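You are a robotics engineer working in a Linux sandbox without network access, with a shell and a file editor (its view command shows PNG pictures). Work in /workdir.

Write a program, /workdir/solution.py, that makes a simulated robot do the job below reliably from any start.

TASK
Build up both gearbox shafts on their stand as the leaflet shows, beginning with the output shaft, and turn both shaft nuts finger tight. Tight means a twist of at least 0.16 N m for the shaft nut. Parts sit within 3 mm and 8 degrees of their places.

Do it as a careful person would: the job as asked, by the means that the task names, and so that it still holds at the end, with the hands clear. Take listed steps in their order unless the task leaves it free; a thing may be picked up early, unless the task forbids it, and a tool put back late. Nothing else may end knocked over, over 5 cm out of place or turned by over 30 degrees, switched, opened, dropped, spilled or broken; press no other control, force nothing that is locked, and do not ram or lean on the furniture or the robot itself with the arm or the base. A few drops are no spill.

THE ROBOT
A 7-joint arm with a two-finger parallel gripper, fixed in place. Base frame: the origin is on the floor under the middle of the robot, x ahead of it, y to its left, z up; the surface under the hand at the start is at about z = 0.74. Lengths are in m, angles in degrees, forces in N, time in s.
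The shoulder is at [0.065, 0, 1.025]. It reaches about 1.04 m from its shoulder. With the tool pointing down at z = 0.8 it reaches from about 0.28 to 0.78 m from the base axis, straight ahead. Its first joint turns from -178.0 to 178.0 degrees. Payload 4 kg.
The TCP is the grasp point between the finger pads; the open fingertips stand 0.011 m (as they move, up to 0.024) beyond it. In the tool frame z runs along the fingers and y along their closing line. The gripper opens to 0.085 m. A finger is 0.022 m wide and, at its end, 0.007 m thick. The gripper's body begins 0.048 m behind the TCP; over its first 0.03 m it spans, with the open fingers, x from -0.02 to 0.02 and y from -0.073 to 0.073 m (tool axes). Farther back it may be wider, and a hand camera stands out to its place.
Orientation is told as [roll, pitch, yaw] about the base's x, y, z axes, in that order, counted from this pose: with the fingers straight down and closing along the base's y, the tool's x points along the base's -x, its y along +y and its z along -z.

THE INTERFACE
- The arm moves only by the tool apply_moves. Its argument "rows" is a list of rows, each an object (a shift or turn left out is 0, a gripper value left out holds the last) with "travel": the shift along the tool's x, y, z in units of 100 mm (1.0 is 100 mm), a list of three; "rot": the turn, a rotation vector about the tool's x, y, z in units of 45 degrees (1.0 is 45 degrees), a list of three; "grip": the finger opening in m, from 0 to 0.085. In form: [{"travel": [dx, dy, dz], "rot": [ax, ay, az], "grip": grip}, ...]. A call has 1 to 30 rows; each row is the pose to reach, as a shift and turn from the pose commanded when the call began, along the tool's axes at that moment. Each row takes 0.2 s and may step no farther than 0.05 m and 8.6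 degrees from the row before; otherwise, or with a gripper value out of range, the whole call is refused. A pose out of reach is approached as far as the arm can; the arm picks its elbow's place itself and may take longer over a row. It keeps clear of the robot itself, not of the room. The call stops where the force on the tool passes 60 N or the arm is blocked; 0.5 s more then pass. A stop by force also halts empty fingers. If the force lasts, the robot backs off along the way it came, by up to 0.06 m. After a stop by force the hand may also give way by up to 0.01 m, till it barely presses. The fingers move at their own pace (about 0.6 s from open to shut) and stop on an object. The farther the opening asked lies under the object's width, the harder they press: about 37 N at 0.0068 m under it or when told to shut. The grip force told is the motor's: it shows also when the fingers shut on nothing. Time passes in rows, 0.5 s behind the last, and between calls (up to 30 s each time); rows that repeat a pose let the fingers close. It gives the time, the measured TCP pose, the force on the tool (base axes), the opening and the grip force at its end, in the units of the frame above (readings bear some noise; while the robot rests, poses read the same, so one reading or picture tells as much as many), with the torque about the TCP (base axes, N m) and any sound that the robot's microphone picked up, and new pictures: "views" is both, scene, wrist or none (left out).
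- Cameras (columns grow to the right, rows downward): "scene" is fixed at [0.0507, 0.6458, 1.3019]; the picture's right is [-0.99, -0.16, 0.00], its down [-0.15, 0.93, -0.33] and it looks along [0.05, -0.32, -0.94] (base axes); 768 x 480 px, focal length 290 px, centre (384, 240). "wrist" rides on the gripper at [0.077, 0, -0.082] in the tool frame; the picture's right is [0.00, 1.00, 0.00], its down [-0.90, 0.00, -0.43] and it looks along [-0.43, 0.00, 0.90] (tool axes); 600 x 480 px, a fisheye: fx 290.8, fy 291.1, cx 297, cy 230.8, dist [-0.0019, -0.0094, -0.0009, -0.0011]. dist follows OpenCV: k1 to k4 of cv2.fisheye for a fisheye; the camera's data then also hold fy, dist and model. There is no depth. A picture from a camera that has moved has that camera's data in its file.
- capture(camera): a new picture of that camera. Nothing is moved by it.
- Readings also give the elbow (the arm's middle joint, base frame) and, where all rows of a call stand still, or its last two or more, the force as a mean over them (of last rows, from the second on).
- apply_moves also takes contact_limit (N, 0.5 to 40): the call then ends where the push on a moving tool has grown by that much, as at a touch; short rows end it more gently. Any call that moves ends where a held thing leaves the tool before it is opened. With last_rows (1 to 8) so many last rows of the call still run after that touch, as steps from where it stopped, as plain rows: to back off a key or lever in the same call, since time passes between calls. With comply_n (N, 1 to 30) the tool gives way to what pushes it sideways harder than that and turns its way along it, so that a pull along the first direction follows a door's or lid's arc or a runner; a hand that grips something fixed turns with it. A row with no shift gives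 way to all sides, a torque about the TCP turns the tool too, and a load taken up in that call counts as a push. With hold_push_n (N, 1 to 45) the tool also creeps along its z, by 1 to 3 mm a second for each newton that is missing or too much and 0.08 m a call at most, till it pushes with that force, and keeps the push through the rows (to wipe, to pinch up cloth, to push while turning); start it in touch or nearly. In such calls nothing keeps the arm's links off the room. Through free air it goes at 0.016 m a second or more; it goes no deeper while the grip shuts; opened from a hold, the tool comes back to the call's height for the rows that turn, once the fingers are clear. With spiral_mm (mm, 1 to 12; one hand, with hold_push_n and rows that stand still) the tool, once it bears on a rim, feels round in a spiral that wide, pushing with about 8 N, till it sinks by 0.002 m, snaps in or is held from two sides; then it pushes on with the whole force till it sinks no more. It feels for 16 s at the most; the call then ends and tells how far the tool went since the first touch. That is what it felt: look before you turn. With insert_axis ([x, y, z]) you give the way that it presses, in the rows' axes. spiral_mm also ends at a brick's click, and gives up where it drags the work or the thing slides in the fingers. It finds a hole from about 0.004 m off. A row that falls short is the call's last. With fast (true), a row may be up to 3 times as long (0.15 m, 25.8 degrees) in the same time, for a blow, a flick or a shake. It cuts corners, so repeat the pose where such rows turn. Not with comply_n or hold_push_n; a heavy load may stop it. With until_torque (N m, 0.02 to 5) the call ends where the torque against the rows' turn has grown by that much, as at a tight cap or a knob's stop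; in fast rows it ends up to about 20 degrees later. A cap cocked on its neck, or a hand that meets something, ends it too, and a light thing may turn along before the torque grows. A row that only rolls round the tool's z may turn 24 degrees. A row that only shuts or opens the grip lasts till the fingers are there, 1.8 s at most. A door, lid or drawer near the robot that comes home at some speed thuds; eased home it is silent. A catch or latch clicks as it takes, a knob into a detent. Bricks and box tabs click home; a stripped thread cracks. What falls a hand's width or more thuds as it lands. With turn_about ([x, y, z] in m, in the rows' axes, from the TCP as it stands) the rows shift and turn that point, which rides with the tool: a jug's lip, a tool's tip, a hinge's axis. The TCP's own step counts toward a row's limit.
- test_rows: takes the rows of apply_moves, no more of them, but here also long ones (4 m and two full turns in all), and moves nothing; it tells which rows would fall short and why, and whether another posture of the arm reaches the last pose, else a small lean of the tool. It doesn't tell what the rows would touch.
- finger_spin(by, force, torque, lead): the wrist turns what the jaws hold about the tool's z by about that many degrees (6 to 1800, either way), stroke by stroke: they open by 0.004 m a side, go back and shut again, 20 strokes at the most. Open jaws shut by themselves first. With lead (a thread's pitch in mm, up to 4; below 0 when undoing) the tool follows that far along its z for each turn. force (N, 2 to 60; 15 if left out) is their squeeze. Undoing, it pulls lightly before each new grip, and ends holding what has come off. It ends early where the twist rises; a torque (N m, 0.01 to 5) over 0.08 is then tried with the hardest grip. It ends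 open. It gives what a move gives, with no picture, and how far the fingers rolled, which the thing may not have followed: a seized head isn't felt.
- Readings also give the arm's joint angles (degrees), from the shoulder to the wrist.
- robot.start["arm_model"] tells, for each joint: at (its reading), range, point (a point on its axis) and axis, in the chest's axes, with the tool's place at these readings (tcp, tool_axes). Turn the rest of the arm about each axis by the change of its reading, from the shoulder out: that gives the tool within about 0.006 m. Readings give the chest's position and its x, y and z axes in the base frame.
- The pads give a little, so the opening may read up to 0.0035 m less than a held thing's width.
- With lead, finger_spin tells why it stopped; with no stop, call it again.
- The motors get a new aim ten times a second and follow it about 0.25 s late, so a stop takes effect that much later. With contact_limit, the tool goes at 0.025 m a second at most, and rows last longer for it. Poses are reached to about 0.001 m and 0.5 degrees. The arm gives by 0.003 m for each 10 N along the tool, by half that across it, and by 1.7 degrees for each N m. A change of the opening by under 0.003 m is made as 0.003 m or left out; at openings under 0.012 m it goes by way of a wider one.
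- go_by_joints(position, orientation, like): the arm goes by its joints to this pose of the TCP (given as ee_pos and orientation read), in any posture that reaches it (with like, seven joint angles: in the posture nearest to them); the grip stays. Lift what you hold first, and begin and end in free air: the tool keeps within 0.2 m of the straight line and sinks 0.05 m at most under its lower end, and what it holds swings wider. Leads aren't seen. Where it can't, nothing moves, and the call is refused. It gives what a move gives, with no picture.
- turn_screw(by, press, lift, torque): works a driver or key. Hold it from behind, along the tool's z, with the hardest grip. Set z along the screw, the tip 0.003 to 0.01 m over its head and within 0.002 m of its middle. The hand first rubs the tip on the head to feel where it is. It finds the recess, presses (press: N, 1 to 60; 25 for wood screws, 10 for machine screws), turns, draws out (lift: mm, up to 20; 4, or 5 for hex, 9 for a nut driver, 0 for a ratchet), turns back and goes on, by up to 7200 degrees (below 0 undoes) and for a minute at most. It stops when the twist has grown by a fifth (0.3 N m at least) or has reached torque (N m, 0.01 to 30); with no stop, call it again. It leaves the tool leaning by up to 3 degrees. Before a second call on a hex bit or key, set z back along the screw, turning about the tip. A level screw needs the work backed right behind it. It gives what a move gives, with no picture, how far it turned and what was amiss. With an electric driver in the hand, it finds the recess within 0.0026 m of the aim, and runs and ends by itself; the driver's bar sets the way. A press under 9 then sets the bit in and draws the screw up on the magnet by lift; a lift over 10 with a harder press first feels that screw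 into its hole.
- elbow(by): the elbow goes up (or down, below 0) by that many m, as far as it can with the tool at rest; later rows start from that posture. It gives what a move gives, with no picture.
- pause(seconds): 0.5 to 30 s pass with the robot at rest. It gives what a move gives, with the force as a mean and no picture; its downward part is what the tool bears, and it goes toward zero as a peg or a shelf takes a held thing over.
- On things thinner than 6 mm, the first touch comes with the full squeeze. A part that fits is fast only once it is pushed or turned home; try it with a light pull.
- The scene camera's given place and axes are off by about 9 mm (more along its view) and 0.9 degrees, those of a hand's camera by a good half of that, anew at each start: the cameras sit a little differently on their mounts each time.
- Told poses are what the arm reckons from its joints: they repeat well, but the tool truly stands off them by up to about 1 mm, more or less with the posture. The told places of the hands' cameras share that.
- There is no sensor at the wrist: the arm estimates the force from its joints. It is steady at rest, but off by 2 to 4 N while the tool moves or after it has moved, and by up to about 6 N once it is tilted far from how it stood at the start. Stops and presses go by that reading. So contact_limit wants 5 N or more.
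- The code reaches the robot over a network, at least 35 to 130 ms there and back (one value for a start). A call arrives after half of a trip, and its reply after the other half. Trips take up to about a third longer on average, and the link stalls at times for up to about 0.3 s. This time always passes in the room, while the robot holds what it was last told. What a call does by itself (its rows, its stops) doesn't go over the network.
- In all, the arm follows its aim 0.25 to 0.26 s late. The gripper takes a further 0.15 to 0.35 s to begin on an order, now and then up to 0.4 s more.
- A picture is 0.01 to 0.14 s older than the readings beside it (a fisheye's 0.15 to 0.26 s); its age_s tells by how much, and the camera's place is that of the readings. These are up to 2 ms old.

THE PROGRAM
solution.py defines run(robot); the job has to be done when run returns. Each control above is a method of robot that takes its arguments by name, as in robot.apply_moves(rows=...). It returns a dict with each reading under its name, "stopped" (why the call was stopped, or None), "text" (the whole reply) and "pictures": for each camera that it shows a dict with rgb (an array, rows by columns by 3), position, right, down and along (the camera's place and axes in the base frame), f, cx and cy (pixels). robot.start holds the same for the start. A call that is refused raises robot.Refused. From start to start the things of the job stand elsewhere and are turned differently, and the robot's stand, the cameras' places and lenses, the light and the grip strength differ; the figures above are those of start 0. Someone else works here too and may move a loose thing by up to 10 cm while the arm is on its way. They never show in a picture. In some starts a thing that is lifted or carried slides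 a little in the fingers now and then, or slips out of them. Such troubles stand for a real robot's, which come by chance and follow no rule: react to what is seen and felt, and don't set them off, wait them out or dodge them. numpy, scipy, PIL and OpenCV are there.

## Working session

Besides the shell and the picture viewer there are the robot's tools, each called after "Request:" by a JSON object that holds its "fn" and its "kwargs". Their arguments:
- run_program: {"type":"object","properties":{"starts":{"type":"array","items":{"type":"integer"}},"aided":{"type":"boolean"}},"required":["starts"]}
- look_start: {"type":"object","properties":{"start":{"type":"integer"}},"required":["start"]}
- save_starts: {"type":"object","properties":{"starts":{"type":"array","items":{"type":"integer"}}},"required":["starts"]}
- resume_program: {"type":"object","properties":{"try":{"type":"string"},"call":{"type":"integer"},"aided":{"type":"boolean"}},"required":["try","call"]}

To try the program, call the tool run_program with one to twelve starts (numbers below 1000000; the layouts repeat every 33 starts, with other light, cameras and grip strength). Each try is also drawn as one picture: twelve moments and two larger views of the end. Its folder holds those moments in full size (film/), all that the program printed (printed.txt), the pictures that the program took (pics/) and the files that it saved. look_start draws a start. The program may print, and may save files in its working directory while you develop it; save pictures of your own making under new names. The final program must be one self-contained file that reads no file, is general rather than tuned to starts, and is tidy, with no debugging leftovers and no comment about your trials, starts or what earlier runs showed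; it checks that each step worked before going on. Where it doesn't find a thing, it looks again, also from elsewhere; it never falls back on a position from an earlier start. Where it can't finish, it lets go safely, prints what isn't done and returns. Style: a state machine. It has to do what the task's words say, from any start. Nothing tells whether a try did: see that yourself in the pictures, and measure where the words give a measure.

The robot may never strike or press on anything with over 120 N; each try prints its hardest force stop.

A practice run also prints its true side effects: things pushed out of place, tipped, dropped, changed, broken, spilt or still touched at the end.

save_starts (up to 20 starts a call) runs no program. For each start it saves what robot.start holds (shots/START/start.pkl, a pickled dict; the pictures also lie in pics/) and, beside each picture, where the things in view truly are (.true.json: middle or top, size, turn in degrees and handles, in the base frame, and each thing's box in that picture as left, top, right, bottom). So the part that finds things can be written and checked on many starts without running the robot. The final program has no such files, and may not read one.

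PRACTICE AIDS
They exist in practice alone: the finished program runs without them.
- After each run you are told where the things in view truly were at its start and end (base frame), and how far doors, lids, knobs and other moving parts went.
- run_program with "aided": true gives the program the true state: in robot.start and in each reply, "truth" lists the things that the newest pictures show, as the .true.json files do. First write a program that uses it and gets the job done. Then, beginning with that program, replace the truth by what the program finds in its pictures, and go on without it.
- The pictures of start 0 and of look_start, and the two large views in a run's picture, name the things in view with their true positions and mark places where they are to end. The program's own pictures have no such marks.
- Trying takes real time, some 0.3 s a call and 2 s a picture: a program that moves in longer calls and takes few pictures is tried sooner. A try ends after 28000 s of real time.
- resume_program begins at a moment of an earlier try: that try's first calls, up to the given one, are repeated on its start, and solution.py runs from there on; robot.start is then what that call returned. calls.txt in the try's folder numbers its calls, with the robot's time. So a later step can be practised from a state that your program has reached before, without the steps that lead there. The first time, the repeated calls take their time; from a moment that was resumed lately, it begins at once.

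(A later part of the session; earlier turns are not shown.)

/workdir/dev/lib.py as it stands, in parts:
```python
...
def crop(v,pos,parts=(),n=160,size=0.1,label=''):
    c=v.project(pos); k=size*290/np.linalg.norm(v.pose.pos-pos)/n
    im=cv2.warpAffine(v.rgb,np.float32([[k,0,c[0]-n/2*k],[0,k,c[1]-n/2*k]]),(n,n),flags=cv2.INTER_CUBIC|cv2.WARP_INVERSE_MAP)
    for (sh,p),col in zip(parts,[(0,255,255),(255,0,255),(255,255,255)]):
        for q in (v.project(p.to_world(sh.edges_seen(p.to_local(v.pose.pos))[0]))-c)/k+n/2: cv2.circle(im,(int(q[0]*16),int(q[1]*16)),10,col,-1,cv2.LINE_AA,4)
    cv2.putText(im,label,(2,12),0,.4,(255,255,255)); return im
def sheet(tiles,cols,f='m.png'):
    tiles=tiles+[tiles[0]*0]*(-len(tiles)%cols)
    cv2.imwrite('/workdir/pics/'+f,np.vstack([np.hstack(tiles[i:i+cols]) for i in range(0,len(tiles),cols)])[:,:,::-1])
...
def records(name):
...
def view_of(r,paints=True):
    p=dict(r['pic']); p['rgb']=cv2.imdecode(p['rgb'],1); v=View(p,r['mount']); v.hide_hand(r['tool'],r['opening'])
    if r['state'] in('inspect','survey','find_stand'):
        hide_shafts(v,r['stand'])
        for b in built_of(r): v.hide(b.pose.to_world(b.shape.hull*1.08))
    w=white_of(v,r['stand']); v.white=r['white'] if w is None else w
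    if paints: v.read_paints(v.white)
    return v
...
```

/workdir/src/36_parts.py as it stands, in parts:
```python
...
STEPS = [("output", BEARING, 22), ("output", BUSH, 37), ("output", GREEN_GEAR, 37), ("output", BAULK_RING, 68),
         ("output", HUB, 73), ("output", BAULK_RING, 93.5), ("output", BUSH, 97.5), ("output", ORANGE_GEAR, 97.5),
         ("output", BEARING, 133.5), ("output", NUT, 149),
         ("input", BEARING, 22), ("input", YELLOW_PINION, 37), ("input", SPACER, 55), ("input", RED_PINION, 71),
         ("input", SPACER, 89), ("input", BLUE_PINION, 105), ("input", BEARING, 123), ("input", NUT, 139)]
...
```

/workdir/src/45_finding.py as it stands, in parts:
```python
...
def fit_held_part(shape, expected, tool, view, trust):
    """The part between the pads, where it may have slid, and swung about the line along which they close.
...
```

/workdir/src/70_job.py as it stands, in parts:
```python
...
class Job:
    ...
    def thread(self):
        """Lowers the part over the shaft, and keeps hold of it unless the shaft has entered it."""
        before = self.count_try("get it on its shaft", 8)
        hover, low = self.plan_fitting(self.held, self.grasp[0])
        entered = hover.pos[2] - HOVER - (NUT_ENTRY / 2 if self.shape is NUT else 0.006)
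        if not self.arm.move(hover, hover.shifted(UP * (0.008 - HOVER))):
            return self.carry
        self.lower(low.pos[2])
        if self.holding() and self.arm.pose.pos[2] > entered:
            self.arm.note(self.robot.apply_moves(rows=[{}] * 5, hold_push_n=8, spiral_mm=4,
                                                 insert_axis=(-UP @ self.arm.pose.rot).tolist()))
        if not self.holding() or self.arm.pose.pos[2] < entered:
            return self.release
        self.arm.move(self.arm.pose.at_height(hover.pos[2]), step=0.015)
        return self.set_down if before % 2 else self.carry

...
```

Request:
{"fn": "run_program", "kwargs": {"starts": [2,3,4,5,6,7,8,9,10,11,12,13], "aided": true}}

```text
start 2: the program ran to its end; ended at 971 s after 474 calls; force stops 0; side effects: none; picture: runs/012_start2/film.png
truly, at the start (base frame, m): ball bearing middle [0.156, 0.537, 0.759], turned -33.0 degrees; needle bush middle [0.332, 0.304, 0.77], turned 37.0 degrees; green ringed gear middle [0.397, 0.589, 0.77], turned -47.0 degrees; baulk ring middle [0.062, 0.483, 0.756], turned -45.0 degrees; synchro hub middle [0.123, 0.619, 0.764], turned 146.0 degrees; baulk ring middle [0.135, 0.425, 0.756], turned -16.0 degrees; needle bush middle [0.525, 0.555, 0.756], turned -48.0 degrees; orange ringed gear middle [0.258, 0.64, 0.77], turned -143.0 degrees; ball bearing middle [0.261, 0.459, 0.759], turned 140.0 degrees; ball bearing middle [0.85, 0.165, 0.756], turned -177.0 degrees; yellow ringed pinion middle [0.667, 0.167, 0.761], turned -19.0 degrees; spacer sleeve middle [0.418, 0.173, 0.76], turned 172.0 degrees; red ringed pinion middle [0.552, 0.443, 0.761], turned -143.0 degrees; spacer sleeve middle [0.57, 0.109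, 0.76], turned 142.0 degrees; blue ringed pinion middle [0.632, 0.407, 0.76], turned 43.0 degrees; ball bearing middle [0.611, 0.278, 0.759], turned -108.0 degrees
truly, at the end (base frame, m): ball bearing middle [0.512, 0.335, 0.882], turned -71.0 degrees; green ringed gear middle [0.411, 0.426, 0.807], turned -61.0 degrees; synchro hub middle [0.411, 0.425, 0.837], turned 117.0 degrees; orange ringed gear middle [0.412, 0.426, 0.867], turned -166.0 degrees; ball bearing middle [0.512, 0.335, 0.781], turned -156.0 degrees; yellow ringed pinion middle [0.512, 0.335, 0.798], turned -7.0 degrees; red ringed pinion middle [0.513, 0.334, 0.832], turned -142.0 degrees; blue ringed pinion middle [0.512, 0.334, 0.866], turned 21.0 degrees; ball bearing middle [0.412, 0.426, 0.893], turned -89.0 degrees; shaft nut middle [0.512, 0.334, 0.898], turned 21.0 degrees; shaft nut middle [0.411, 0.425, 0.908], turned 26.0 degrees; shaft stand middle [0.462, 0.38, 0.832], turned -42.0 degrees; brown kit board middle [0.442, 0.358, 0.746], turned -42.0 degrees
Both shafts are built up and their nuts are tight.

start 3: the program ran to its end; ended at 914 s after 427 calls; force stops 0; side effects: none; picture: runs/012_start3/film.png
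truly, at the start (base frame, m): ball bearing middle [0.353, 0.323, 0.759], turned -9.0 degrees; needle bush middle [0.278, 0.429, 0.77], turned 81.0 degrees; green ringed gear middle [0.47, 0.45, 0.77], turned -162.0 degrees; baulk ring middle [0.294, 0.564, 0.756], turned 139.0 degrees; synchro hub middle [0.445, 0.561, 0.764], turned 30.0 degrees; baulk ring middle [0.407, 0.653, 0.756], turned -95.0 degrees; needle bush middle [0.361, 0.487, 0.77], turned -65.0 degrees; orange ringed gear middle [0.571, 0.646, 0.77], turned -30.0 degrees; ball bearing middle [0.61, 0.199, 0.759], turned -136.0 degrees; ball bearing middle [0.295, 0.085, 0.758], turned -92.0 degrees; yellow ringed pinion middle [0.333, -0.175, 0.758], turned 14.0 degrees; spacer sleeve middle [0.435, -0.116, 0.76], turned -85.0 degrees; red ringed pinion middle [0.637, -0.022, 0.758], turned -155.0 degrees; spacer sleeve middle [0.603, 0.066, 0.76], turned 93.0 degrees; blue ringed pinion middle [0.319, 0.183, 0.761], turned 132.0 degrees; ball bearing middle [0.415, 0.052, 0.759], turned -109.0 degrees
truly, at the end (base frame, m): green ringed gear middle [0.47, 0.332, 0.807], turned -171.0 degrees; baulk ring middle [0.471, 0.332, 0.824], turned 113.0 degrees; synchro hub middle [0.471, 0.332, 0.837], turned 15.0 degrees; baulk ring middle [0.471, 0.332, 0.85], turned -121.0 degrees; orange ringed gear middle [0.472, 0.332, 0.867], turned -39.0 degrees; ball bearing middle [0.471, 0.332, 0.893], turned -112.0 degrees; ball bearing middle [0.481, 0.197, 0.882], turned -95.0 degrees; yellow ringed pinion middle [0.482, 0.196, 0.798], turned 103.0 degrees; spacer sleeve middle [0.482, 0.196, 0.849], turned -42.0 degrees; red ringed pinion middle [0.481, 0.196, 0.832], turned -65.0 degrees; spacer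 sleeve middle [0.482, 0.196, 0.815], turned 113.0 degrees; blue ringed pinion middle [0.482, 0.197, 0.866], turned 123.0 degrees; ball bearing middle [0.481, 0.196, 0.781], turned -88.0 degrees; shaft nut middle [0.481, 0.196, 0.898], turned -27.0 degrees; shaft nut middle [0.471, 0.332, 0.908], turned 22.0 degrees; shaft stand middle [0.476, 0.264, 0.832], turned -86.0 degrees
Both shafts are built up and their nuts are tight.

start 4: the program ran to its end; ended at 948 s after 452 calls; force stops 0; side effects: none; picture: runs/012_start4/film.png
truly, at the start (base frame, m): ball bearing middle [0.164, 0.493, 0.758], turned -29.0 degrees; needle bush middle [0.379, 0.616, 0.77], turned 20.0 degrees; green ringed gear middle [0.332, 0.373, 0.77], turned -154.0 degrees; baulk ring middle [0.139, 0.64, 0.756], turned 47.0 degrees; synchro hub middle [0.333, 0.525, 0.764], turned 128.0 degrees; baulk ring middle [0.434, 0.7, 0.752], turned -154.0 degrees; needle bush middle [0.174, 0.729, 0.756], turned -141.0 degrees; orange ringed gear middle [0.358, 0.803, 0.763], turned -92.0 degrees; ball bearing middle [0.592, 0.453, 0.759], turned 144.0 degrees; ball bearing middle [0.729, 0.174, 0.759], turned 117.0 degrees; yellow ringed pinion middle [0.454, 0.131, 0.758], turned -141.0 degrees; spacer sleeve middle [0.823, 0.113, 0.756], turned -156.0 degrees; red ringed pinion middle [0.54, 0.025, 0.759], turned 67.0 degrees; spacer sleeve middle [0.678, 0.309, 0.76], turned -110.0 degrees; blue ringed pinion middle [0.367, 0.241, 0.759], turned 102.0 degrees; ball bearing middle [0.68, 0.003, 0.758], turned 162.0 degrees
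truly, at the end (base frame, m): ball bearing middle [0.449, 0.451, 0.893], turned -38.0 degrees; green ringed gear middle [0.449, 0.451, 0.807], turned -153.0 degrees; synchro hub middle [0.449, 0.451, 0.837], turned 114.0 degrees; orange ringed gear middle [0.45, 0.451, 0.867], turned -132.0 degrees; ball bearing middle [0.535, 0.345, 0.781], turned 133.0 degrees; yellow ringed pinion middle [0.535, 0.345, 0.798], turned -130.0 degrees; red ringed pinion middle [0.535, 0.345, 0.832], turned 75.0 degrees; blue ringed pinion middle [0.535, 0.345, 0.866], turned 103.0 degrees; ball bearing middle [0.535, 0.345, 0.882], turned -144.0 degrees; shaft nut middle [0.449, 0.451, 0.908], turned 9.0 degrees; shaft nut middle [0.535, 0.345, 0.898], turned -48.0 degrees; shaft stand middle [0.492, 0.398, 0.832], turned -51.0 degrees; brown kit board middle [0.469, 0.379, 0.746], turned -51.0 degrees
Both shafts are built up and their nuts are tight.

start 5: the program ran to its end; ended at 928 s after 431 calls; force stops 0; side effects: none; picture: runs/012_start5/film.png
truly, at the start (base frame, m): ball bearing middle [0.358, 0.68, 0.755], turned 88.0 degrees; needle bush middle [0.287, 0.4, 0.77], turned -159.0 degrees; green ringed gear middle [0.363, 0.257, 0.77], turned 177.0 degrees; baulk ring middle [0.083, 0.515, 0.756], turned 163.0 degrees; synchro hub middle [0.214, 0.452, 0.764], turned -119.0 degrees; baulk ring middle [0.169, 0.623, 0.756], turned -46.0 degrees; needle bush middle [0.299, 0.77, 0.756], turned -42.0 degrees; orange ringed gear middle [0.332, 0.526, 0.77], turned 106.0 degrees; ball bearing middle [0.447, 0.553, 0.759], turned 128.0 degrees; ball bearing middle [0.231, 0.312, 0.756], turned 111.0 degrees; yellow ringed pinion middle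 [0.533, 0.209, 0.761], turned 126.0 degrees; spacer sleeve middle [0.591, 0.139, 0.76], turned -177.0 degrees; red ringed pinion middle [0.626, 0.366, 0.761], turned -6.0 degrees; spacer sleeve middle [0.758, 0.08, 0.754], turned 115.0 degrees; blue ringed pinion middle [0.813, 0.139, 0.758], turned -152.0 degrees; ball bearing middle [0.416, 0.139, 0.759], turned 148.0 degrees
truly, at the end (base frame, m): ball bearing middle [0.491, 0.331, 0.882], turned 75.0 degrees; green ringed gear middle [0.396, 0.429, 0.807], turned -175.0 degrees; synchro hub middle [0.397, 0.429, 0.837], turned -139.0 degrees; orange ringed gear middle [0.397, 0.43, 0.867], turned 100.0 degrees; ball bearing middle [0.397, 0.429, 0.893], turned 103.0 degrees; yellow ringed pinion middle [0.491, 0.331, 0.798], turned 142.0 degrees; red ringed pinion middle [0.491, 0.331, 0.832], turned 0.0 degrees; blue ringed pinion middle [0.491, 0.331, 0.866], turned -118.0 degrees; ball bearing middle [0.491, 0.331, 0.781], turned 153.0 degrees; shaft nut middle [0.491, 0.331, 0.898], turned 147.0 degrees; shaft nut middle [0.397, 0.429, 0.908], turned -25.0 degrees; shaft stand middle [0.444, 0.38, 0.832], turned -46.0 degrees; brown kit board middle [0.422, 0.359, 0.746], turned -46.0 degrees
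Both shafts are built up and their nuts are tight.

start 6: the program ran to its end; ended at 896 s after 410 calls; force stops 0; side effects: none; picture: runs/012_start6/film.png
truly, at the start (base frame, m): ball bearing middle [0.516, 0.414, 0.759], turned 34.0 degrees; needle bush middle [0.325, 0.256, 0.77], turned 63.0 degrees; green ringed gear middle [0.361, 0.535, 0.77], turned 27.0 degrees; baulk ring middle [0.104, 0.544, 0.756], turned 145.0 degrees; synchro hub middle [0.263, 0.469, 0.764], turned 141.0 degrees; baulk ring middle [0.212, 0.361, 0.756], turned -119.0 degrees; needle bush middle [0.376, 0.67, 0.755], turned -58.0 degrees; orange ringed gear middle [0.232, 0.678, 0.77], turned -6.0 degrees; ball bearing middle [0.463, 0.479, 0.759], turned -169.0 degrees; ball bearing middle [0.66, -0.005, 0.759], turned -60.0 degrees; yellow ringed pinion middle [0.742, 0.015, 0.757], turned 42.0 degrees; spacer sleeve middle [0.291, 0.209, 0.76], turned -63.0 degrees; red ringed pinion middle [0.679, 0.158, 0.761], turned -124.0 degrees; spacer sleeve middle [0.77, 0.142, 0.756], turned 150.0 degrees; blue ringed pinion middle [0.369, 0.121, 0.761], turned -178.0 degrees; ball bearing middle [0.576, 0.078, 0.759], turned -48.0 degrees
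truly, at the end (base frame, m): ball bearing middle [0.395, 0.376, 0.893], turned 39.0 degrees; green ringed gear middle [0.395, 0.376, 0.807], turned 21.0 degrees; baulk ring middle [0.395, 0.376, 0.85], turned 109.0 degrees; synchro hub middle [0.395, 0.376, 0.837], turned 127.0 degrees; baulk ring middle [0.396, 0.376, 0.824], turned -143.0 degrees; orange ringed gear middle [0.395, 0.376, 0.867], turned -32.0 degrees; ball bearing middle [0.483, 0.272, 0.882], turned -26.0 degrees; yellow ringed pinion middle [0.482, 0.272, 0.798], turned 99.0 degrees; spacer sleeve middle [0.482, 0.272, 0.815], turned -80.0 degrees; red ringed pinion middle [0.482, 0.272, 0.832], turned -104.0 degrees; blue ringed pinion middle [0.483, 0.272, 0.866], turned -168.0 degrees; ball bearing middle [0.483, 0.271, 0.781], turned -25.0 degrees; shaft nut middle [0.482, 0.272, 0.898], turned -55.0 degrees; shaft nut middle [0.395, 0.376, 0.908], turned -155.0 degrees; shaft stand middle [0.439, 0.324, 0.832], turned -50.0 degrees; brown kit board middle [0.416, 0.305, 0.746], turned -50.0 degrees
Both shafts are built up and their nuts are tight.

start 7: the program ran to its end; ended at 1045 s after 506 calls; force stops 0; side effects: none; picture: runs/012_start7/film.png
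truly, at the start (base frame, m): ball bearing middle [0.185, 0.404, 0.759], turned 59.0 degrees; needle bush middle [-0.054, 0.589, 0.755], turned -128.0 degrees; green ringed gear middle [0.307, 0.582, 0.77], turned -44.0 degrees; baulk ring middle [0.08, 0.5, 0.756], turned -94.0 degrees; synchro hub middle [0.512, 0.486, 0.761], turned -69.0 degrees; baulk ring middle [0.178, 0.539, 0.756], turned 100.0 degrees; needle bush middle [0.251, 0.356, 0.77], turned 14.0 degrees; orange ringed gear middle [0.131, 0.67, 0.77], turned 95.0 degrees; ball bearing middle [0.419, 0.571, 0.757], turned 66.0 degrees; ball bearing middle [0.5, 0.152, 0.759], turned -174.0 degrees; yellow ringed pinion middle [0.65, 0.145, 0.761], turned 108.0 degrees; spacer sleeve middle [0.574, 0.219, 0.76], turned 150.0 degrees; red ringed pinion middle [0.5, 0.275, 0.761], turned -33.0 degrees; spacer sleeve middle [0.711, 0.261, 0.76], turned -73.0 degrees; blue ringed pinion middle [0.338, 0.3, 0.761], turned 86.0 degrees; ball bearing middle [0.536, 0.044, 0.759], turned 109.0 degrees
truly, at the end (base frame, m): ball bearing middle [0.351, 0.447, 0.893], turned 43.0 degrees; green ringed gear middle [0.351, 0.446, 0.807], turned -53.0 degrees; synchro hub middle [0.351, 0.446, 0.837], turned -62.0 degrees; orange ringed gear middle [0.351, 0.446, 0.867], turned 67.0 degrees; ball bearing middle [0.449, 0.352, 0.781], turned -158.0 degrees; yellow ringed pinion middle [0.449, 0.352, 0.798], turned 147.0 degrees; red ringed pinion middle [0.45, 0.352, 0.832], turned -10.0 degrees; blue ringed pinion middle [0.45, 0.352, 0.866], turned 78.0 degrees; ball bearing middle [0.449, 0.352, 0.882], turned 150.0 degrees; shaft nut middle [0.45, 0.352, 0.898], turned -31.0 degrees; shaft nut middle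 [0.352, 0.446, 0.908], turned 117.0 degrees; shaft stand middle [0.401, 0.399, 0.832], turned -44.0 degrees; brown kit board middle [0.38, 0.378, 0.746], turned -44.0 degrees; gearbox shaft set leaflet middle [0.596, 0.635, 0.873], turned -43.0 degrees
Both shafts are built up and their nuts are tight.

start 8: the program ran to its end; ended at 974 s after 440 calls; force stops 0; side effects: none; picture: runs/012_start8/film.png
truly, at the start (base frame, m): ball bearing middle [0.162, 0.558, 0.759], turned 57.0 degrees; needle bush middle [0.219, 0.356, 0.77], turned 91.0 degrees; green ringed gear middle [0.228, 0.618, 0.77], turned -43.0 degrees; baulk ring middle [0.061, 0.446, 0.756], turned -178.0 degrees; synchro hub middle [0.068, 0.582, 0.764], turned 69.0 degrees; baulk ring middle [-0.059, 0.599, 0.756], turned -143.0 degrees; needle bush middle [0.152, 0.694, 0.77], turned 102.0 degrees; orange ringed gear middle [0.088, 0.79, 0.77], turned 105.0 degrees; ball bearing middle [0.137, 0.376, 0.759], turned -173.0 degrees; ball bearing middle [0.235, 0.266, 0.759], turned -155.0 degrees; yellow ringed pinion middle [0.549, 0.085, 0.761], turned 17.0 degrees; spacer sleeve middle [0.542, 0.423, 0.755], turned -100.0 degrees; red ringed pinion middle [0.454, 0.321, 0.761], turned -65.0 degrees; spacer sleeve middle [0.525, 0.351, 0.76], turned -172.0 degrees; blue ringed pinion middle [0.379, 0.239, 0.761], turned 68.0 degrees; ball bearing middle [0.667, 0.174, 0.756], turned 49.0 degrees
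truly, at the end (base frame, m): ball bearing middle [0.274, 0.482, 0.781], turned 54.0 degrees; green ringed gear middle [0.274, 0.482, 0.807], turned -49.0 degrees; baulk ring middle [0.273, 0.482, 0.824], turned 164.0 degrees; synchro hub middle [0.273, 0.483, 0.837], turned 51.0 degrees; baulk ring middle [0.274, 0.483, 0.85], turned 177.0 degrees; orange ringed gear middle [0.274, 0.484, 0.867], turned 84.0 degrees; ball bearing middle [0.274, 0.482, 0.893], turned 174.0 degrees; ball bearing middle [0.373, 0.389, 0.781], turned -168.0 degrees; yellow ringed pinion middle [0.373, 0.389, 0.798], turned 56.0 degrees; spacer sleeve middle [0.373, 0.389, 0.849], turned -77.0 degrees; red ringed pinion middle [0.373, 0.389, 0.832], turned -51.0 degrees; spacer sleeve middle [0.372, 0.389, 0.815], turned -153.0 degrees; blue ringed pinion middle [0.373, 0.389, 0.866], turned 90.0 degrees; ball bearing middle [0.373, 0.39, 0.882], turned 119.0 degrees; shaft nut middle [0.373, 0.389, 0.898], turned 164.0 degrees; shaft nut middle [0.274, 0.483, 0.908], turned -66.0 degrees
Both shafts are built up and their nuts are tight.

start 9: the program ran to its end; ended at 1123 s after 556 calls; force stops 0; side effects: none; picture: runs/012_start9/film.png
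truly, at the start (base frame, m): ball bearing middle [0.421, 0.21, 0.757], turned -2.0 degrees; needle bush middle [0.137, 0.449, 0.77], turned -9.0 degrees; green ringed gear middle [0.378, 0.629, 0.77], turned -72.0 degrees; baulk ring middle [0.07, 0.589, 0.756], turned 156.0 degrees; synchro hub middle [0.232, 0.459, 0.764], turned 57.0 degrees; baulk ring middle [0.13, 0.654, 0.756], turned 177.0 degrees; needle bush middle [0.33, 0.748, 0.755], turned -38.0 degrees; orange ringed gear middle [0.163, 0.752, 0.764], turned 130.0 degrees; ball bearing middle [0.162, 0.553, 0.759], turned -50.0 degrees; ball bearing middle [0.353, 0.369, 0.759], turned -94.0 degrees; yellow ringed pinion middle [0.741, 0.214, 0.761], turned -25.0 degrees; spacer sleeve middle [0.529, 0.216, 0.76], turned -48.0 degrees; red ringed pinion middle [0.645, 0.326, 0.761], turned -47.0 degrees; spacer sleeve middle [0.696, 0.433, 0.754], turned -146.0 degrees; blue ringed pinion middle [0.711, 0.123, 0.761], turned 166.0 degrees; ball bearing middle [0.862, 0.26, 0.759], turned 160.0 degrees
truly, at the end (base frame, m): ball bearing middle [0.517, 0.388, 0.781], turned 4.0 degrees; green ringed gear middle [0.411, 0.472, 0.807], turned -94.0 degrees; baulk ring middle [0.411, 0.472, 0.85], turned 125.0 degrees; synchro hub middle [0.411, 0.472, 0.837], turned 37.0 degrees; baulk ring middle [0.41, 0.472, 0.824], turned 148.0 degrees; orange ringed gear middle [0.411, 0.473, 0.867], turned 88.0 degrees; ball bearing middle [0.41, 0.473, 0.893], turned -77.0 degrees; ball bearing middle [0.411, 0.472, 0.781], turned -124.0 degrees; yellow ringed pinion middle [0.517, 0.388, 0.798], turned -2.0 degrees; spacer sleeve middle [0.517, 0.388, 0.815], turned -40.0 degrees; red ringed pinion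 middle [0.517, 0.388, 0.832], turned -40.0 degrees; spacer sleeve middle [0.517, 0.388, 0.849], turned -149.0 degrees; blue ringed pinion middle [0.517, 0.388, 0.866], turned -154.0 degrees; ball bearing middle [0.517, 0.388, 0.882], turned -166.0 degrees; shaft nut middle [0.411, 0.472, 0.908], turned 146.0 degrees; shaft nut middle [0.517, 0.388, 0.898], turned 53.0 degrees
Both shafts are built up and their nuts are tight.

start 10: the program ran to its end; ended at 1011 s after 472 calls; force stops 0; side effects: none; picture: runs/012_start10/film.png
truly, at the start (base frame, m): ball bearing middle [0.147, 0.504, 0.758], turned -34.0 degrees; needle bush middle [0.127, 0.729, 0.755], turned -132.0 degrees; green ringed gear middle [0.397, 0.647, 0.77], turned -121.0 degrees; baulk ring middle [0.234, 0.441, 0.756], turned 162.0 degrees; synchro hub middle [0.271, 0.615, 0.764], turned -48.0 degrees; baulk ring middle [0.32, 0.515, 0.756], turned 171.0 degrees; needle bush middle [0.481, 0.581, 0.77], turned -90.0 degrees; orange ringed gear middle [0.342, 0.757, 0.77], turned -153.0 degrees; ball bearing middle [0.365, 0.376, 0.759], turned -142.0 degrees; ball bearing middle [0.388, 0.3, 0.759], turned -131.0 degrees; yellow ringed pinion middle [0.404, 0.211, 0.758], turned -52.0 degrees; spacer sleeve middle [0.768, 0.112, 0.757], turned 78.0 degrees; red ringed pinion middle [0.773, 0.227, 0.761], turned 3.0 degrees; spacer sleeve middle [0.446, 0.269, 0.76], turned 51.0 degrees; blue ringed pinion middle [0.524, 0.078, 0.759], turned 133.0 degrees; ball bearing middle [0.629, 0.255, 0.759], turned -45.0 degrees
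truly, at the end (base frame, m): ball bearing middle [0.524, 0.375, 0.882], turned -58.0 degrees; green ringed gear middle [0.433, 0.476, 0.807], turned -126.0 degrees; synchro hub middle [0.434, 0.476, 0.837], turned -65.0 degrees; orange ringed gear middle [0.435, 0.476, 0.867], turned -175.0 degrees; ball bearing middle [0.434, 0.476, 0.893], turned -114.0 degrees; yellow ringed pinion middle [0.524, 0.375, 0.798], turned -56.0 degrees; red ringed pinion middle [0.524, 0.375, 0.832], turned 21.0 degrees; blue ringed pinion middle [0.525, 0.375, 0.866], turned 155.0 degrees; ball bearing middle [0.524, 0.375, 0.781], turned -39.0 degrees; shaft nut middle [0.524, 0.375, 0.898], turned -84.0 degrees; shaft nut middle [0.434, 0.476, 0.908], turned 140.0 degrees; shaft stand middle [0.479, 0.426, 0.832], turned -48.0 degrees; brown kit board middle [0.457, 0.405, 0.746], turned -48.0 degrees
Both shafts are built up and their nuts are tight.

start 11: the program ran to its end; ended at 992 s after 462 calls; force stops 0; side effects: none; picture: runs/012_start11/film.png
truly, at the start (base frame, m): ball bearing middle [0.459, 0.529, 0.756], turned -160.0 degrees; needle bush middle [0.237, 0.634, 0.77], turned 21.0 degrees; green ringed gear middle [0.335, 0.6, 0.77], turned -126.0 degrees; baulk ring middle [-0.021, 0.541, 0.753], turned 166.0 degrees; synchro hub middle [0.181, 0.378, 0.764], turned -69.0 degrees; baulk ring middle [0.068, 0.622, 0.756], turned -41.0 degrees; needle bush middle [0.305, 0.695, 0.755], turned 139.0 degrees; orange ringed gear middle [0.175, 0.568, 0.77], turned 5.0 degrees; ball bearing middle [0.194, 0.702, 0.759], turned -92.0 degrees; ball bearing middle [0.504, 0.146, 0.759], turned -1.0 degrees; yellow ringed pinion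 middle [0.396, 0.268, 0.761], turned 32.0 degrees; spacer sleeve middle [0.265, 0.247, 0.755], turned -78.0 degrees; red ringed pinion middle [0.554, 0.435, 0.761], turned 166.0 degrees; spacer sleeve middle [0.75, 0.253, 0.76], turned 22.0 degrees; blue ringed pinion middle [0.622, 0.104, 0.761], turned 18.0 degrees; ball bearing middle [0.605, 0.295, 0.759], turned 25.0 degrees
truly, at the end (base frame, m): green ringed gear middle [0.357, 0.431, 0.807], turned -141.0 degrees; synchro hub middle [0.357, 0.431, 0.837], turned -82.0 degrees; orange ringed gear middle [0.358, 0.431, 0.867], turned -23.0 degrees; ball bearing middle [0.463, 0.346, 0.882], turned -132.0 degrees; ball bearing middle [0.463, 0.346, 0.781], turned 25.0 degrees; yellow ringed pinion middle [0.463, 0.346, 0.798], turned 59.0 degrees; red ringed pinion middle [0.463, 0.346, 0.832], turned 171.0 degrees; blue ringed pinion middle [0.463, 0.346, 0.866], turned 47.0 degrees; ball bearing middle [0.357, 0.431, 0.893], turned 62.0 degrees; shaft nut middle [0.463, 0.346, 0.898], turned -116.0 degrees; shaft nut middle [0.357, 0.431, 0.908], turned -91.0 degrees; shaft stand middle [0.41, 0.389, 0.832], turned -39.0 degrees; brown kit board middle [0.392, 0.365, 0.746], turned -39.0 degrees; gearbox shaft set leaflet middle [0.52, 0.707, 0.873], turned -37.0 degrees
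Both shafts are built up and their nuts are tight.

start 12: the program ran to its end; ended at 961 s after 445 calls; force stops 0; side effects: none; picture: runs/012_start12/film.png
truly, at the start (base frame, m): ball bearing middle [0.222, 0.461, 0.759], turned -131.0 degrees; needle bush middle [0.428, 0.664, 0.762], turned -102.0 degrees; green ringed gear middle [0.533, 0.495, 0.77], turned -154.0 degrees; baulk ring middle [0.136, 0.49, 0.756], turned -60.0 degrees; synchro hub middle [0.32, 0.51, 0.764], turned -51.0 degrees; baulk ring middle [0.266, 0.577, 0.756], turned -51.0 degrees; needle bush middle [0.428, 0.557, 0.77], turned -47.0 degrees; orange ringed gear middle [0.357, 0.726, 0.764], turned 100.0 degrees; ball bearing middle [0.609, 0.414, 0.758], turned 17.0 degrees; ball bearing middle [0.38, 0.209, 0.759], turned 29.0 degrees; yellow ringed pinion middle [0.614, -0.12, 0.759], turned -10.0 degrees; spacer sleeve middle [0.477, 0.045, 0.756], turned 21.0 degrees; red ringed pinion middle [0.65, 0.112, 0.761], turned -103.0 degrees; spacer sleeve middle [0.55, -0.054, 0.754], turned 140.0 degrees; blue ringed pinion middle [0.551, 0.077, 0.761], turned 18.0 degrees; ball bearing middle [0.683, 0.337, 0.755], turned -85.0 degrees
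truly, at the end (base frame, m): ball bearing middle [0.561, 0.258, 0.882], turned -173.0 degrees; green ringed gear middle [0.477, 0.364, 0.807], turned -154.0 degrees; orange ringed gear middle [0.476, 0.364, 0.867], turned 65.0 degrees; ball bearing middle [0.476, 0.364, 0.893], turned 54.0 degrees; yellow ringed pinion middle [0.561, 0.258, 0.798], turned 11.0 degrees; red ringed pinion middle [0.561, 0.258, 0.832], turned -81.0 degrees; blue ringed pinion middle [0.562, 0.258, 0.866], turned 37.0 degrees; ball bearing middle [0.562, 0.258, 0.781], turned -91.0 degrees; shaft nut middle [0.476, 0.364, 0.908], turned -113.0 degrees; shaft nut middle [0.561, 0.258, 0.898], turned 164.0 degrees; shaft stand middle [0.519, 0.311, 0.832], turned -51.0 degrees; brown kit board middle [0.495, 0.292, 0.746], turned -51.0 degrees
Both shafts are built up and their nuts are tight.

start 13: the program ran to its end; ended at 960 s after 438 calls; force stops 0; side effects: none; picture: runs/012_start13/film.png
truly, at the start (base frame, m): ball bearing middle [0.451, 0.148, 0.759], turned 44.0 degrees; needle bush middle [0.416, 0.326, 0.77], turned 102.0 degrees; green ringed gear middle [0.681, 0.382, 0.77], turned 17.0 degrees; baulk ring middle [0.453, 0.634, 0.755], turned 72.0 degrees; synchro hub middle [0.494, 0.516, 0.764], turned 30.0 degrees; baulk ring middle [0.416, 0.396, 0.756], turned -11.0 degrees; needle bush middle [0.741, 0.251, 0.756], turned -97.0 degrees; orange ringed gear middle [0.682, 0.604, 0.77], turned -127.0 degrees; ball bearing middle [0.569, 0.396, 0.759], turned 129.0 degrees; ball bearing middle [0.357, -0.061, 0.758], turned -33.0 degrees; yellow ringed pinion middle [0.661, -0.237, 0.757], turned -169.0 degrees; spacer sleeve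 middle [0.405, -0.218, 0.756], turned 127.0 degrees; red ringed pinion middle [0.672, 0.117, 0.761], turned -95.0 degrees; spacer sleeve middle [0.644, -0.041, 0.76], turned 135.0 degrees; blue ringed pinion middle [0.361, 0.091, 0.758], turned 90.0 degrees; ball bearing middle [0.474, -0.079, 0.759], turned 137.0 degrees
truly, at the end (base frame, m): ball bearing middle [0.575, 0.269, 0.893], turned 43.0 degrees; green ringed gear middle [0.575, 0.268, 0.807], turned 18.0 degrees; baulk ring middle [0.575, 0.269, 0.85], turned 42.0 degrees; synchro hub middle [0.575, 0.269, 0.837], turned 7.0 degrees; baulk ring middle [0.575, 0.268, 0.824], turned -28.0 degrees; orange ringed gear middle [0.576, 0.268, 0.867], turned -138.0 degrees; ball bearing middle [0.566, 0.133, 0.882], turned 4.0 degrees; yellow ringed pinion middle [0.566, 0.133, 0.798], turned -93.0 degrees; red ringed pinion middle [0.566, 0.133, 0.832], turned -87.0 degrees; blue ringed pinion middle [0.566, 0.133, 0.866], turned 88.0 degrees; ball bearing middle [0.566, 0.133, 0.781], turned 150.0 degrees; shaft nut middle [0.566, 0.133, 0.898], turned 51.0 degrees; shaft nut middle [0.575, 0.269, 0.908], turned -166.0 degrees; shaft stand middle [0.57, 0.201, 0.832], turned -94.0 degrees; brown kit board middle [0.54, 0.203, 0.746], turned -94.0 degrees
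Both shafts are built up and their nuts are tight.
```

```bash
cd /workdir; python dev/sum.py 012 | cut -c1-190 | head -120; cp -r src data/src_012
```

```text
== 012_start10 t 1007 j3 50 touches 1 cpu 66.4
 * carry  t 608.9 z 0.9252 F [-1.5, -0.5, 1.0] w 0.024 row 6: the held thing left the tool; the commanded pose is now the me {'heard': 'thud', 'row 6': 'the held thing left the tool; the com
12 carry spacer t609 j3 -12 -> carry
12 carry spacer t609 j3 -12 -> recover
12 recover spacer t613 j3 -12 at [ 0.0851 -0.0776 0.1732] -> survey
12 survey spacer t634 j3 -20 missing 0 -> choose
 * carry  t 754.9 z 0.9263 F [0.6, -1.0, 1.2] w 0.0491 row 10: the held thing left the tool; the commanded pose is now the m {'heard': 'thud', 'row 10': 'the held thing left the tool; the co
15 carry blue r t755 j3 -25 -> carry
15 carry blue r t755 j3 -25 -> recover
15 recover blue r t759 j3 -25 at [ 0.1743 -0.0996 0.1741] -> survey
15 survey blue r t781 j3 -32 missing 0 -> choose
== 012_start11 t 988 j3 37 touches 0 cpu 66.3
 6 survey needle t283 j3 -25 missing 0 -> choose
11 survey yellow t604 j3 -21 missing 0 -> choose
14 survey spacer t726 j3 -29 missing 0 -> choose
== 012_start12 t 959 j3 34 touches 1 cpu 54.8
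 8 pick ball b t344 j3 -13 dw 17.9 -> inspect
 8 inspect ball b t350 j3 -13 -> inspect
15 survey blue r t726 j3 -31 missing 0 -> choose
== 012_start13 t 955 j3 32 touches 2 cpu 53.3
 1 inspect needle t97 j3 -12 -> inspect
 5 aim baulk t262 j3 -12 moved 2.6 6 fit [-1.7 -0.2 2. ] c1.75 e0.51 true [-0.9 0.4 0.5] tilt 0 -> carry
13 survey red ri t662 j3 -17 missing 0 -> choose
== 012_start2 t 967 j3 47 touches 1 cpu 62.1
10 aim ball b t521 j3 20 moved 5.4 7 fit [-3.6 0.5 4. ] c0.82 e0.56 true [-3.4 -0.3 4. ] tilt 4 -> carry
 * release  t 529.7 z 0.9131 F [-0.4, -0.1, 0.1] w 0.0669 {'heard': 'thud'} 
 * carry  t 643.4 z 0.9169 F [0.1, -1.0, 0.2] w 0.0244 row 4: the held thing left the tool; the commanded pose is now the me {'row 4': 'the held thing left the tool; the commanded pose is no
14 carry spacer t643 j3 1 -> carry
14 carry spacer t643 j3 1 -> recover
14 recover spacer t647 j3 1 at [ 0.2625 -0.129 0.1652] -> survey
14 survey spacer t671 j3 -22 missing 0 -> choose
 * carry  t 723.6 z 0.9154 F [-1.1, -0.7, 0.4] w 0.0493 row 5: the held thing left the tool; the commanded pose is now the me {'row 5': 'the held thing left the tool; the commanded pose is n
15 carry blue r t724 j3 -18 -> carry
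15 carry blue r t724 j3 -18 -> recover
15 recover blue r t728 j3 -18 at [0.1037 0.1172 0.1634] -> survey
15 survey blue r t749 j3 -25 missing 0 -> choose
== 012_start3 t 909 j3 81 touches 1 cpu 49.6
 0 find_stand ball b t44 j3 -22 missing 1 -> choose
11 survey yellow t558 j3 -14 missing 0 -> choose
== 012_start4 t 944 j3 45 touches 2 cpu 50.1
 6 aim needle t270 j3 -8 moved 1.3 7 fit [-0.1 0.1 -1.3] c1.36 e0.65 true [-0.2 -0.1 0.8] tilt 180 -> carry
 6 check_seat needle t283 j3 -33 off [-0. 0.1 46.4] tilt 2 c1.98 e0.48 true [ 1.3 -0.8 43.5] 173 -> pick
 6 aim needle t294 j3 -14 moved 9.6 1 fit [-0.5 0.3 9.6] c2.36 e0.59 true [-0.2 -0.4 8.1] tilt 179 -> carry
 * carry go_by_joints t 332.0 z 1.0806 F [-0.2, -1.4, -6.2] w 0.0723 
16 survey ball b t753 j3 -37 missing 0 -> choose
== 012_start5 t 924 j3 42 touches 3 cpu 54.0
11 survey yellow t570 j3 -18 missing 0 -> choose
== 012_start6 t 891 j3 36 touches 2 cpu 48.9
== 012_start7 t 1041 j3 52 touches 1 cpu 73.6
 * carry  t 73.0 z 0.9165 F [-1.3, 0.5, -0.7] w 0.042 row 4: the held thing left the tool; the commanded pose is now the me {'row 4': 'the held thing left the tool; the commanded pose is now
 0 carry ball b t73 j3 -7 -> carry
 0 carry ball b t73 j3 -7 -> recover
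 0 recover ball b t77 j3 -7 at [-0.1053 0.128 0.1646] -> survey
 0 survey ball b t99 j3 -28 missing 0 -> choose
 0 inspect ball b t116 j3 -23 -> inspect
 8 aim ball b t396 j3 -19 moved 3.1 1 fit [-0.4 0.2 3. ] c1.51 e0.60 true [0.1 0.3 3. ] tilt 0 -> thread
 * pick  t 420.2 z 0.8231 F [-1.6, -0.4, -0.3] w 0.0205 row 4: the held thing left the tool; the commanded pose is now the me {'row 4': 'the held thing left the tool; the commanded pose is n
 9 pick shaft t420 j3 -13 dw -9.5 -> carry
 9 carry shaft t420 j3 -13 -> recover
 9 recover shaft t424 j3 -13 at [ 0.1156 -0.1134 0.0711] -> survey
 9 survey shaft t447 j3 -30 missing 0 -> choose
 * pick  t 699.4 z 0.8218 F [-1.3, -0.1, -0.7] w 0.024 row 4: the held thing left the tool; the commanded pose is now the me {'row 4': 'the held thing left the tool; the commanded pose is no
12 pick spacer t699 j3 -0 dw -9.8 -> carry
12 carry spacer t699 j3 -0 -> recover
12 recover spacer t703 j3 -0 at [ 0.2509 -0.0102 0.0702] -> survey
12 survey spacer t728 j3 -25 missing 0 -> choose
17 aim shaft t906 j3 -21 moved 2.9 1 fit [-0.5 0.2 2.9] c2.44 e0.58 -> thread
== 012_start8 t 970 j3 43 touches 1 cpu 55.8
 * pick  t 279.4 z 0.8317 F [1.1, -0.3, 0.6] w 0.0211 row 4: the held thing left the tool; the commanded pose is now the me {'row 4': 'the held thing left the tool; the commanded pose is now
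 6 pick needle t279 j3 -26 dw -10.3 -> carry
 6 carry needle t279 j3 -26 -> recover
 6 recover needle t284 j3 -26 at [-0.3029 0.0711 0.0796] -> survey
 6 survey needle t306 j3 -40 missing 0 -> choose
14 inspect spacer t720 j3 12 [0.5422 0.4224 0.7547] tilt 25 s10.3 c2.62 e0.38 skew 25 lean 8 roll -36 grip 11.7 -> pick
== 012_start9 t 1122 j3 45 touches 4 cpu 78.0
 0 pick ball b t71 j3 -8 dw 18.1 -> inspect
 0 inspect ball b t77 j3 -9 -> inspect
 * release  t 106.0 z 0.9092 F [0.0, 0.8, 0.0] w 0.0659 {'heard': 'thud'} 
 5 aim baulk t265 j3 -16 moved 4.8 0 fit [-0.6 -0. 4.8] c1.62 e0.64 true [ 0.7 -0.3 5.1] tilt 1 -> carry
 * pick  t 586.3 z 0.8223 F [-1.3, -0.4, -1.3] w 0.0339 row 4: the held thing left the tool; the commanded pose is now the me {'row 4': 'the held thing left the tool; the commanded pose is n
11 pick yellow t586 j3 -27 dw -11.1 -> carry
11 carry yellow t586 j3 -27 -> recover
11 recover yellow t590 j3 -27 at [ 0.3512 -0.0021 0.0703] -> survey
11 survey yellow t614 j3 -38 missing 0 -> choose
 * pick  t 668.6 z 0.823 F [-0.1, 0.7, -0.8] w 0.024 row 4: the held thing left the tool; the commanded pose is now the me {'row 4': 'the held thing left the tool; the commanded pose is now 
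12 pick spacer t669 j3 -21 dw -9.8 -> carry
12 carry spacer t669 j3 -21 -> recover
12 recover spacer t672 j3 -21 at [ 0.1843 -0.1274 0.0709] -> survey
12 survey spacer t695 j3 -41 missing 0 -> choose
 * carry  t 812.4 z 0.9247 F [0.6, -0.4, -0.9] w 0.0493 row 10: the held thing left the tool; the commanded pose is now the m {'heard': 'thud', 'row 10': 'the held thing left the tool; the c
15 carry blue r t812 j3 -25 -> carry
15 carry blue r t812 j3 -25 -> recover
15 recover blue r t816 j3 -25 at [ 0.233 -0.0463 0.1723] -> survey
15 survey blue r t840 j3 -43 missing 0 -> choose
 * carry  t 893.8 z 0.9384 F [0.2, -0.2, -0.2] w 0.0413 row 13: the held thing left the tool; the commanded pose is now the m {'heard': 'thud', 'row 13': 'the held thing left the tool; the c
16 carry ball b t894 j3 -22 -> carry
16 carry ball b t894 j3 -22 -> recover
16 recover ball b t898 j3 -22 at [0.1644 0.0199 0.1864] -> survey
16 survey ball b t922 j3 -45 missing 0 -> choose
```

```bash
cd /workdir && for x in "2 10" "9  0" "4  6" "4  7" "13  5"; do set -- $x; echo "-- $x"; awk -v k=$2 '/^ +\*/{buf=buf $0 "\n"; next} {if ($1==k && $2!="find_stand" && $2!="carry" && $2!="release") printf "%s%s\n", buf, $0; buf=""}' data/runs/012_start$1.log | sed 's/  */ /g; s/stopped in row//; s/: the force on the tool.*//; s/apply_moves//' | cut -c1-150; done; grep -h 'thread apply' data/runs/012*.log | sed 's/  */ /g; s/: the force.*//' | cut -c35-120
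cat > dev/c4.py <<'E'
# pictures of given (run,step,state) with the fit
exec(open('/workdir/dev/lib.py').read())
tiles=[]
for a in sys.argv[1:]:
    n,k=a.split(':'); k=int(k); sh=STEPS[k][1]
    for r in records(n):
        if r['step']==k and r['state']=='aim':
            v=view_of(r); e=r['tool']@r['held']; p=fit_held_part(sh,e,r['tool'],v,1.0); q=fit_held_part(sh,e,r['tool'],v,9)
            tiles.append(crop(v,e.pos,[(sh,q.pose),(sh,p.pose)],n=400,size=sh.radius*2+.035,label='%s e%.2f %.2f'%(a,q.edges,p.edges))); break
sheet(tiles,4)
E
python dev/c4.py 012_start4:6 012_start13:5 012_start2:10 012_start9:0
```

```text
-- 2 10
10 inspect ball b t506 j3 -1 [0.8499 0.1646 0.7556] tilt 20 s31.4 c2.39 e0.62 skew 35 lean 19 roll -30 grip 11.5 -> pick
10 pick ball b t516 j3 4 dw -1.6 -> carry
10 aim ball b t521 j3 20 moved 5.4 7 fit [-3.6 0.5 4. ] c0.82 e0.56 true [-3.4 -0.3 4. ] tilt 4 -> carry
10 aim ball b t523 j3 46 moved 0.2 0 fit [ 0. 0.2 -0.1] c0.68 e0.58 true [ 0.5 -0.5 0.2] tilt 3 -> thread
 * thread  contact_limit t 526.6 z 0.9142 F [0.0, -0.9, -1.0] w 0.0504  6
10 thread ball b t528 j3 47 -> release
10 check_seat ball b t534 j3 6 off [ 0. -0. 0.4] tilt 0 c1.82 e0.63 true [-0.3 -0.3 -0.5] 0 -> next_step
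-- 9  0
 0 inspect ball b t62 j3 -9 [0.3529 0.3682 0.7596] tilt 0 s32.2 c2.35 e0.64 skew 0 lean 0 roll -15 grip 13.5 -> pick
 0 pick ball b t71 j3 -8 dw 18.1 -> inspect
 0 inspect ball b t77 j3 -9 -> inspect
 0 inspect ball b t84 j3 1 [0.2859 0.3802 0.7596] tilt 0 s30.1 c2.26 e0.62 skew 0 lean 0 roll 7 grip 13.5 -> pick
 0 pick ball b t95 j3 -17 dw -0.8 -> carry
 0 aim ball b t99 j3 -16 moved 0.8 0 fit [-0.5 0.4 -0.5] c1.62 e0.59 true [-0.1 -0. 0.4] tilt 0 -> thread
 * thread  contact_limit t 103.1 z 0.9093 F [0.0, 0.4, -0.4] w 0.0504  9
 0 thread ball b t104 j3 -15 -> release
 0 check_seat ball b t110 j3 -13 off [0.1 0. 0.8] tilt 0 c1.88 e0.59 true [ 0.1 -0.1 -0.5] 0 -> next_step
-- 4  6
 6 inspect needle t253 j3 -17 [0.1742 0.7289 0.7557] tilt 90 s14.1 c2.36 e0.50 skew 60 lean 30 roll 48 grip 24.0 -> pick
 6 pick needle t264 j3 -41 dw -0.2 -> carry
 6 aim needle t270 j3 -8 moved 1.3 7 fit [-0.1 0.1 -1.3] c1.36 e0.65 true [-0.2 -0.1 0.8] tilt 180 -> carry
 6 aim needle t272 j3 -11 moved 0.1 0 fit [-0.1 0. -0. ] c1.33 e0.52 true [ 0.1 -0.6 1.7] tilt 173 -> thread
 * thread  contact_limit t 275.2 z 0.919 F [0.0, -1.7, -1.4] w 0.0312  8
 6 thread needle t276 j3 -11 -> release
 6 check_seat needle t283 j3 -33 off [-0. 0.1 46.4] tilt 2 c1.98 e0.48 true [ 1.3 -0.8 43.5] 173 -> pick
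 6 pick needle t292 j3 -14 dw -0.2 -> carry
 6 aim needle t294 j3 -14 moved 9.6 1 fit [-0.5 0.3 9.6] c2.36 e0.59 true [-0.2 -0.4 8.1] tilt 179 -> carry
 6 aim needle t297 j3 -14 moved 0.2 0 fit [ 0.1 -0. 0.1] c2.42 e0.55 true [ 0.8 -0.1 -1.6] tilt 179 -> thread
 6 thread needle t301 j3 -15 -> release
 6 check_seat needle t307 j3 -14 off [-0.1 0.2 -0.1] tilt 1 c2.30 e0.52 true [-0.7 0.2 -0.5] 180 -> next_step
-- 4  7
 7 inspect orange t316 j3 -15 [0.3588 0.8035 0.7632] tilt 20 s43.5 c1.76 e0.64 skew 45 lean 28 roll -6 grip 17.0 -> pick
 7 pick orange t324 j3 -18 dw -0.7 -> carry
 7 aim orange t335 j3 40 moved 0.6 0 fit [0.6 0.1 0.2] c1.11 e0.62 true [-0. 0.3 0.2] tilt 0 -> thread
 7 thread orange t340 j3 45 -> release
 7 check_seat orange t346 j3 -2 off [ 0.3 -0.1 -0.8] tilt 1 c1.59 e0.59 true [ 0.3 0.2 -0.4] 0 -> next_step
-- 13  5
 5 inspect baulk t248 j3 -19 [0.4529 0.6343 0.7558] tilt 23 s33.7 c2.19 e0.66 skew 35 lean 14 roll 15 grip 7.8 -> pick
 5 pick baulk t256 j3 -17 dw 0.0 -> carry
 5 aim baulk t262 j3 -12 moved 2.6 6 fit [-1.7 -0.2 2. ] c1.75 e0.51 true [-0.9 0.4 0.5] tilt 0 -> carry
 5 aim baulk t265 j3 -32 moved 0.1 0 fit [-0.1 -0.1 -0. ] c1.66 e0.50 true [ 1.3 0.6 -1.1] tilt 7 -> thread
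 5 thread baulk t270 j3 -19 -> release
 5 check_seat baulk t276 j3 -19 off [-0.2 0.2 -0.3] tilt 1 c1.65 e0.50 true [ 0.2 -0.1 0.1] 0 -> next_step
t t 727.0 z 0.9085 F [-2.3, -1.4, 1.1] w 0.0328 stopped in row 8
t t 283.6 z 0.9277 F [2.3, -3.2, -0.4] w 0.0312 stopped in row 7
t t 630.0 z 0.9101 F [1.2, 0.8, -1.2] w 0.0333 stopped in row 7
t t 821.8 z 0.9223 F [-0.6, 0.5, 1.9] w 0.0299 stopped in row 4
t t 526.6 z 0.9142 F [0.0, -0.9, -1.0] w 0.0504 stopped in row 6
t t 741.3 z 0.8986 F [-1.3, -1.0, 1.9] w 0.052 stopped in row 7
t t 275.2 z 0.919 F [0.0, -1.7, -1.4] w 0.0312 stopped in row 8
t t 630.6 z 0.9109 F [0.5, -1.0, -0.5] w 0.0327 stopped in row 7
t t 630.7 z 0.911 F [-1.1, 0.9, -0.2] w 0.0332 stopped in row 7
t t 633.2 z 0.9021 F [-0.2, 0.9, -0.1] w 0.0332 stopped in row 4
t t 763.7 z 0.9077 F [-1.7, 2.1, -0.5] w 0.05 stopped in row 7
t t 369.9 z 0.9345 F [0.6, 0.4, 1.4] w 0.0301 stopped in row 4
t t 756.8 z 0.923 F [-2.6, 0.6, 4.3] w 0.0301 stopped in row 4
t t 474.9 z 0.9346 F [-0.8, 0.9, -0.3] w 0.03 stopped in row 4
t t 737.7 z 0.9051 F [2.4, 0.5, 0.9] w 0.0333 stopped in row 9
t t 103.1 z 0.9093 F [0.0, 0.4, -0.4] w 0.0504 stopped in row 9
t t 339.7 z 0.8844 F [-0.8, -0.9, -3.1] w 0.072 stopped in row 15
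t t 400.8 z 0.9381 F [0.6, 1.4, -0.2] w 0.0301 stopped in row 4
t t 786.0 z 0.9073 F [0.5, -0.8, -0.5] w 0.0328 stopped in row 8
```

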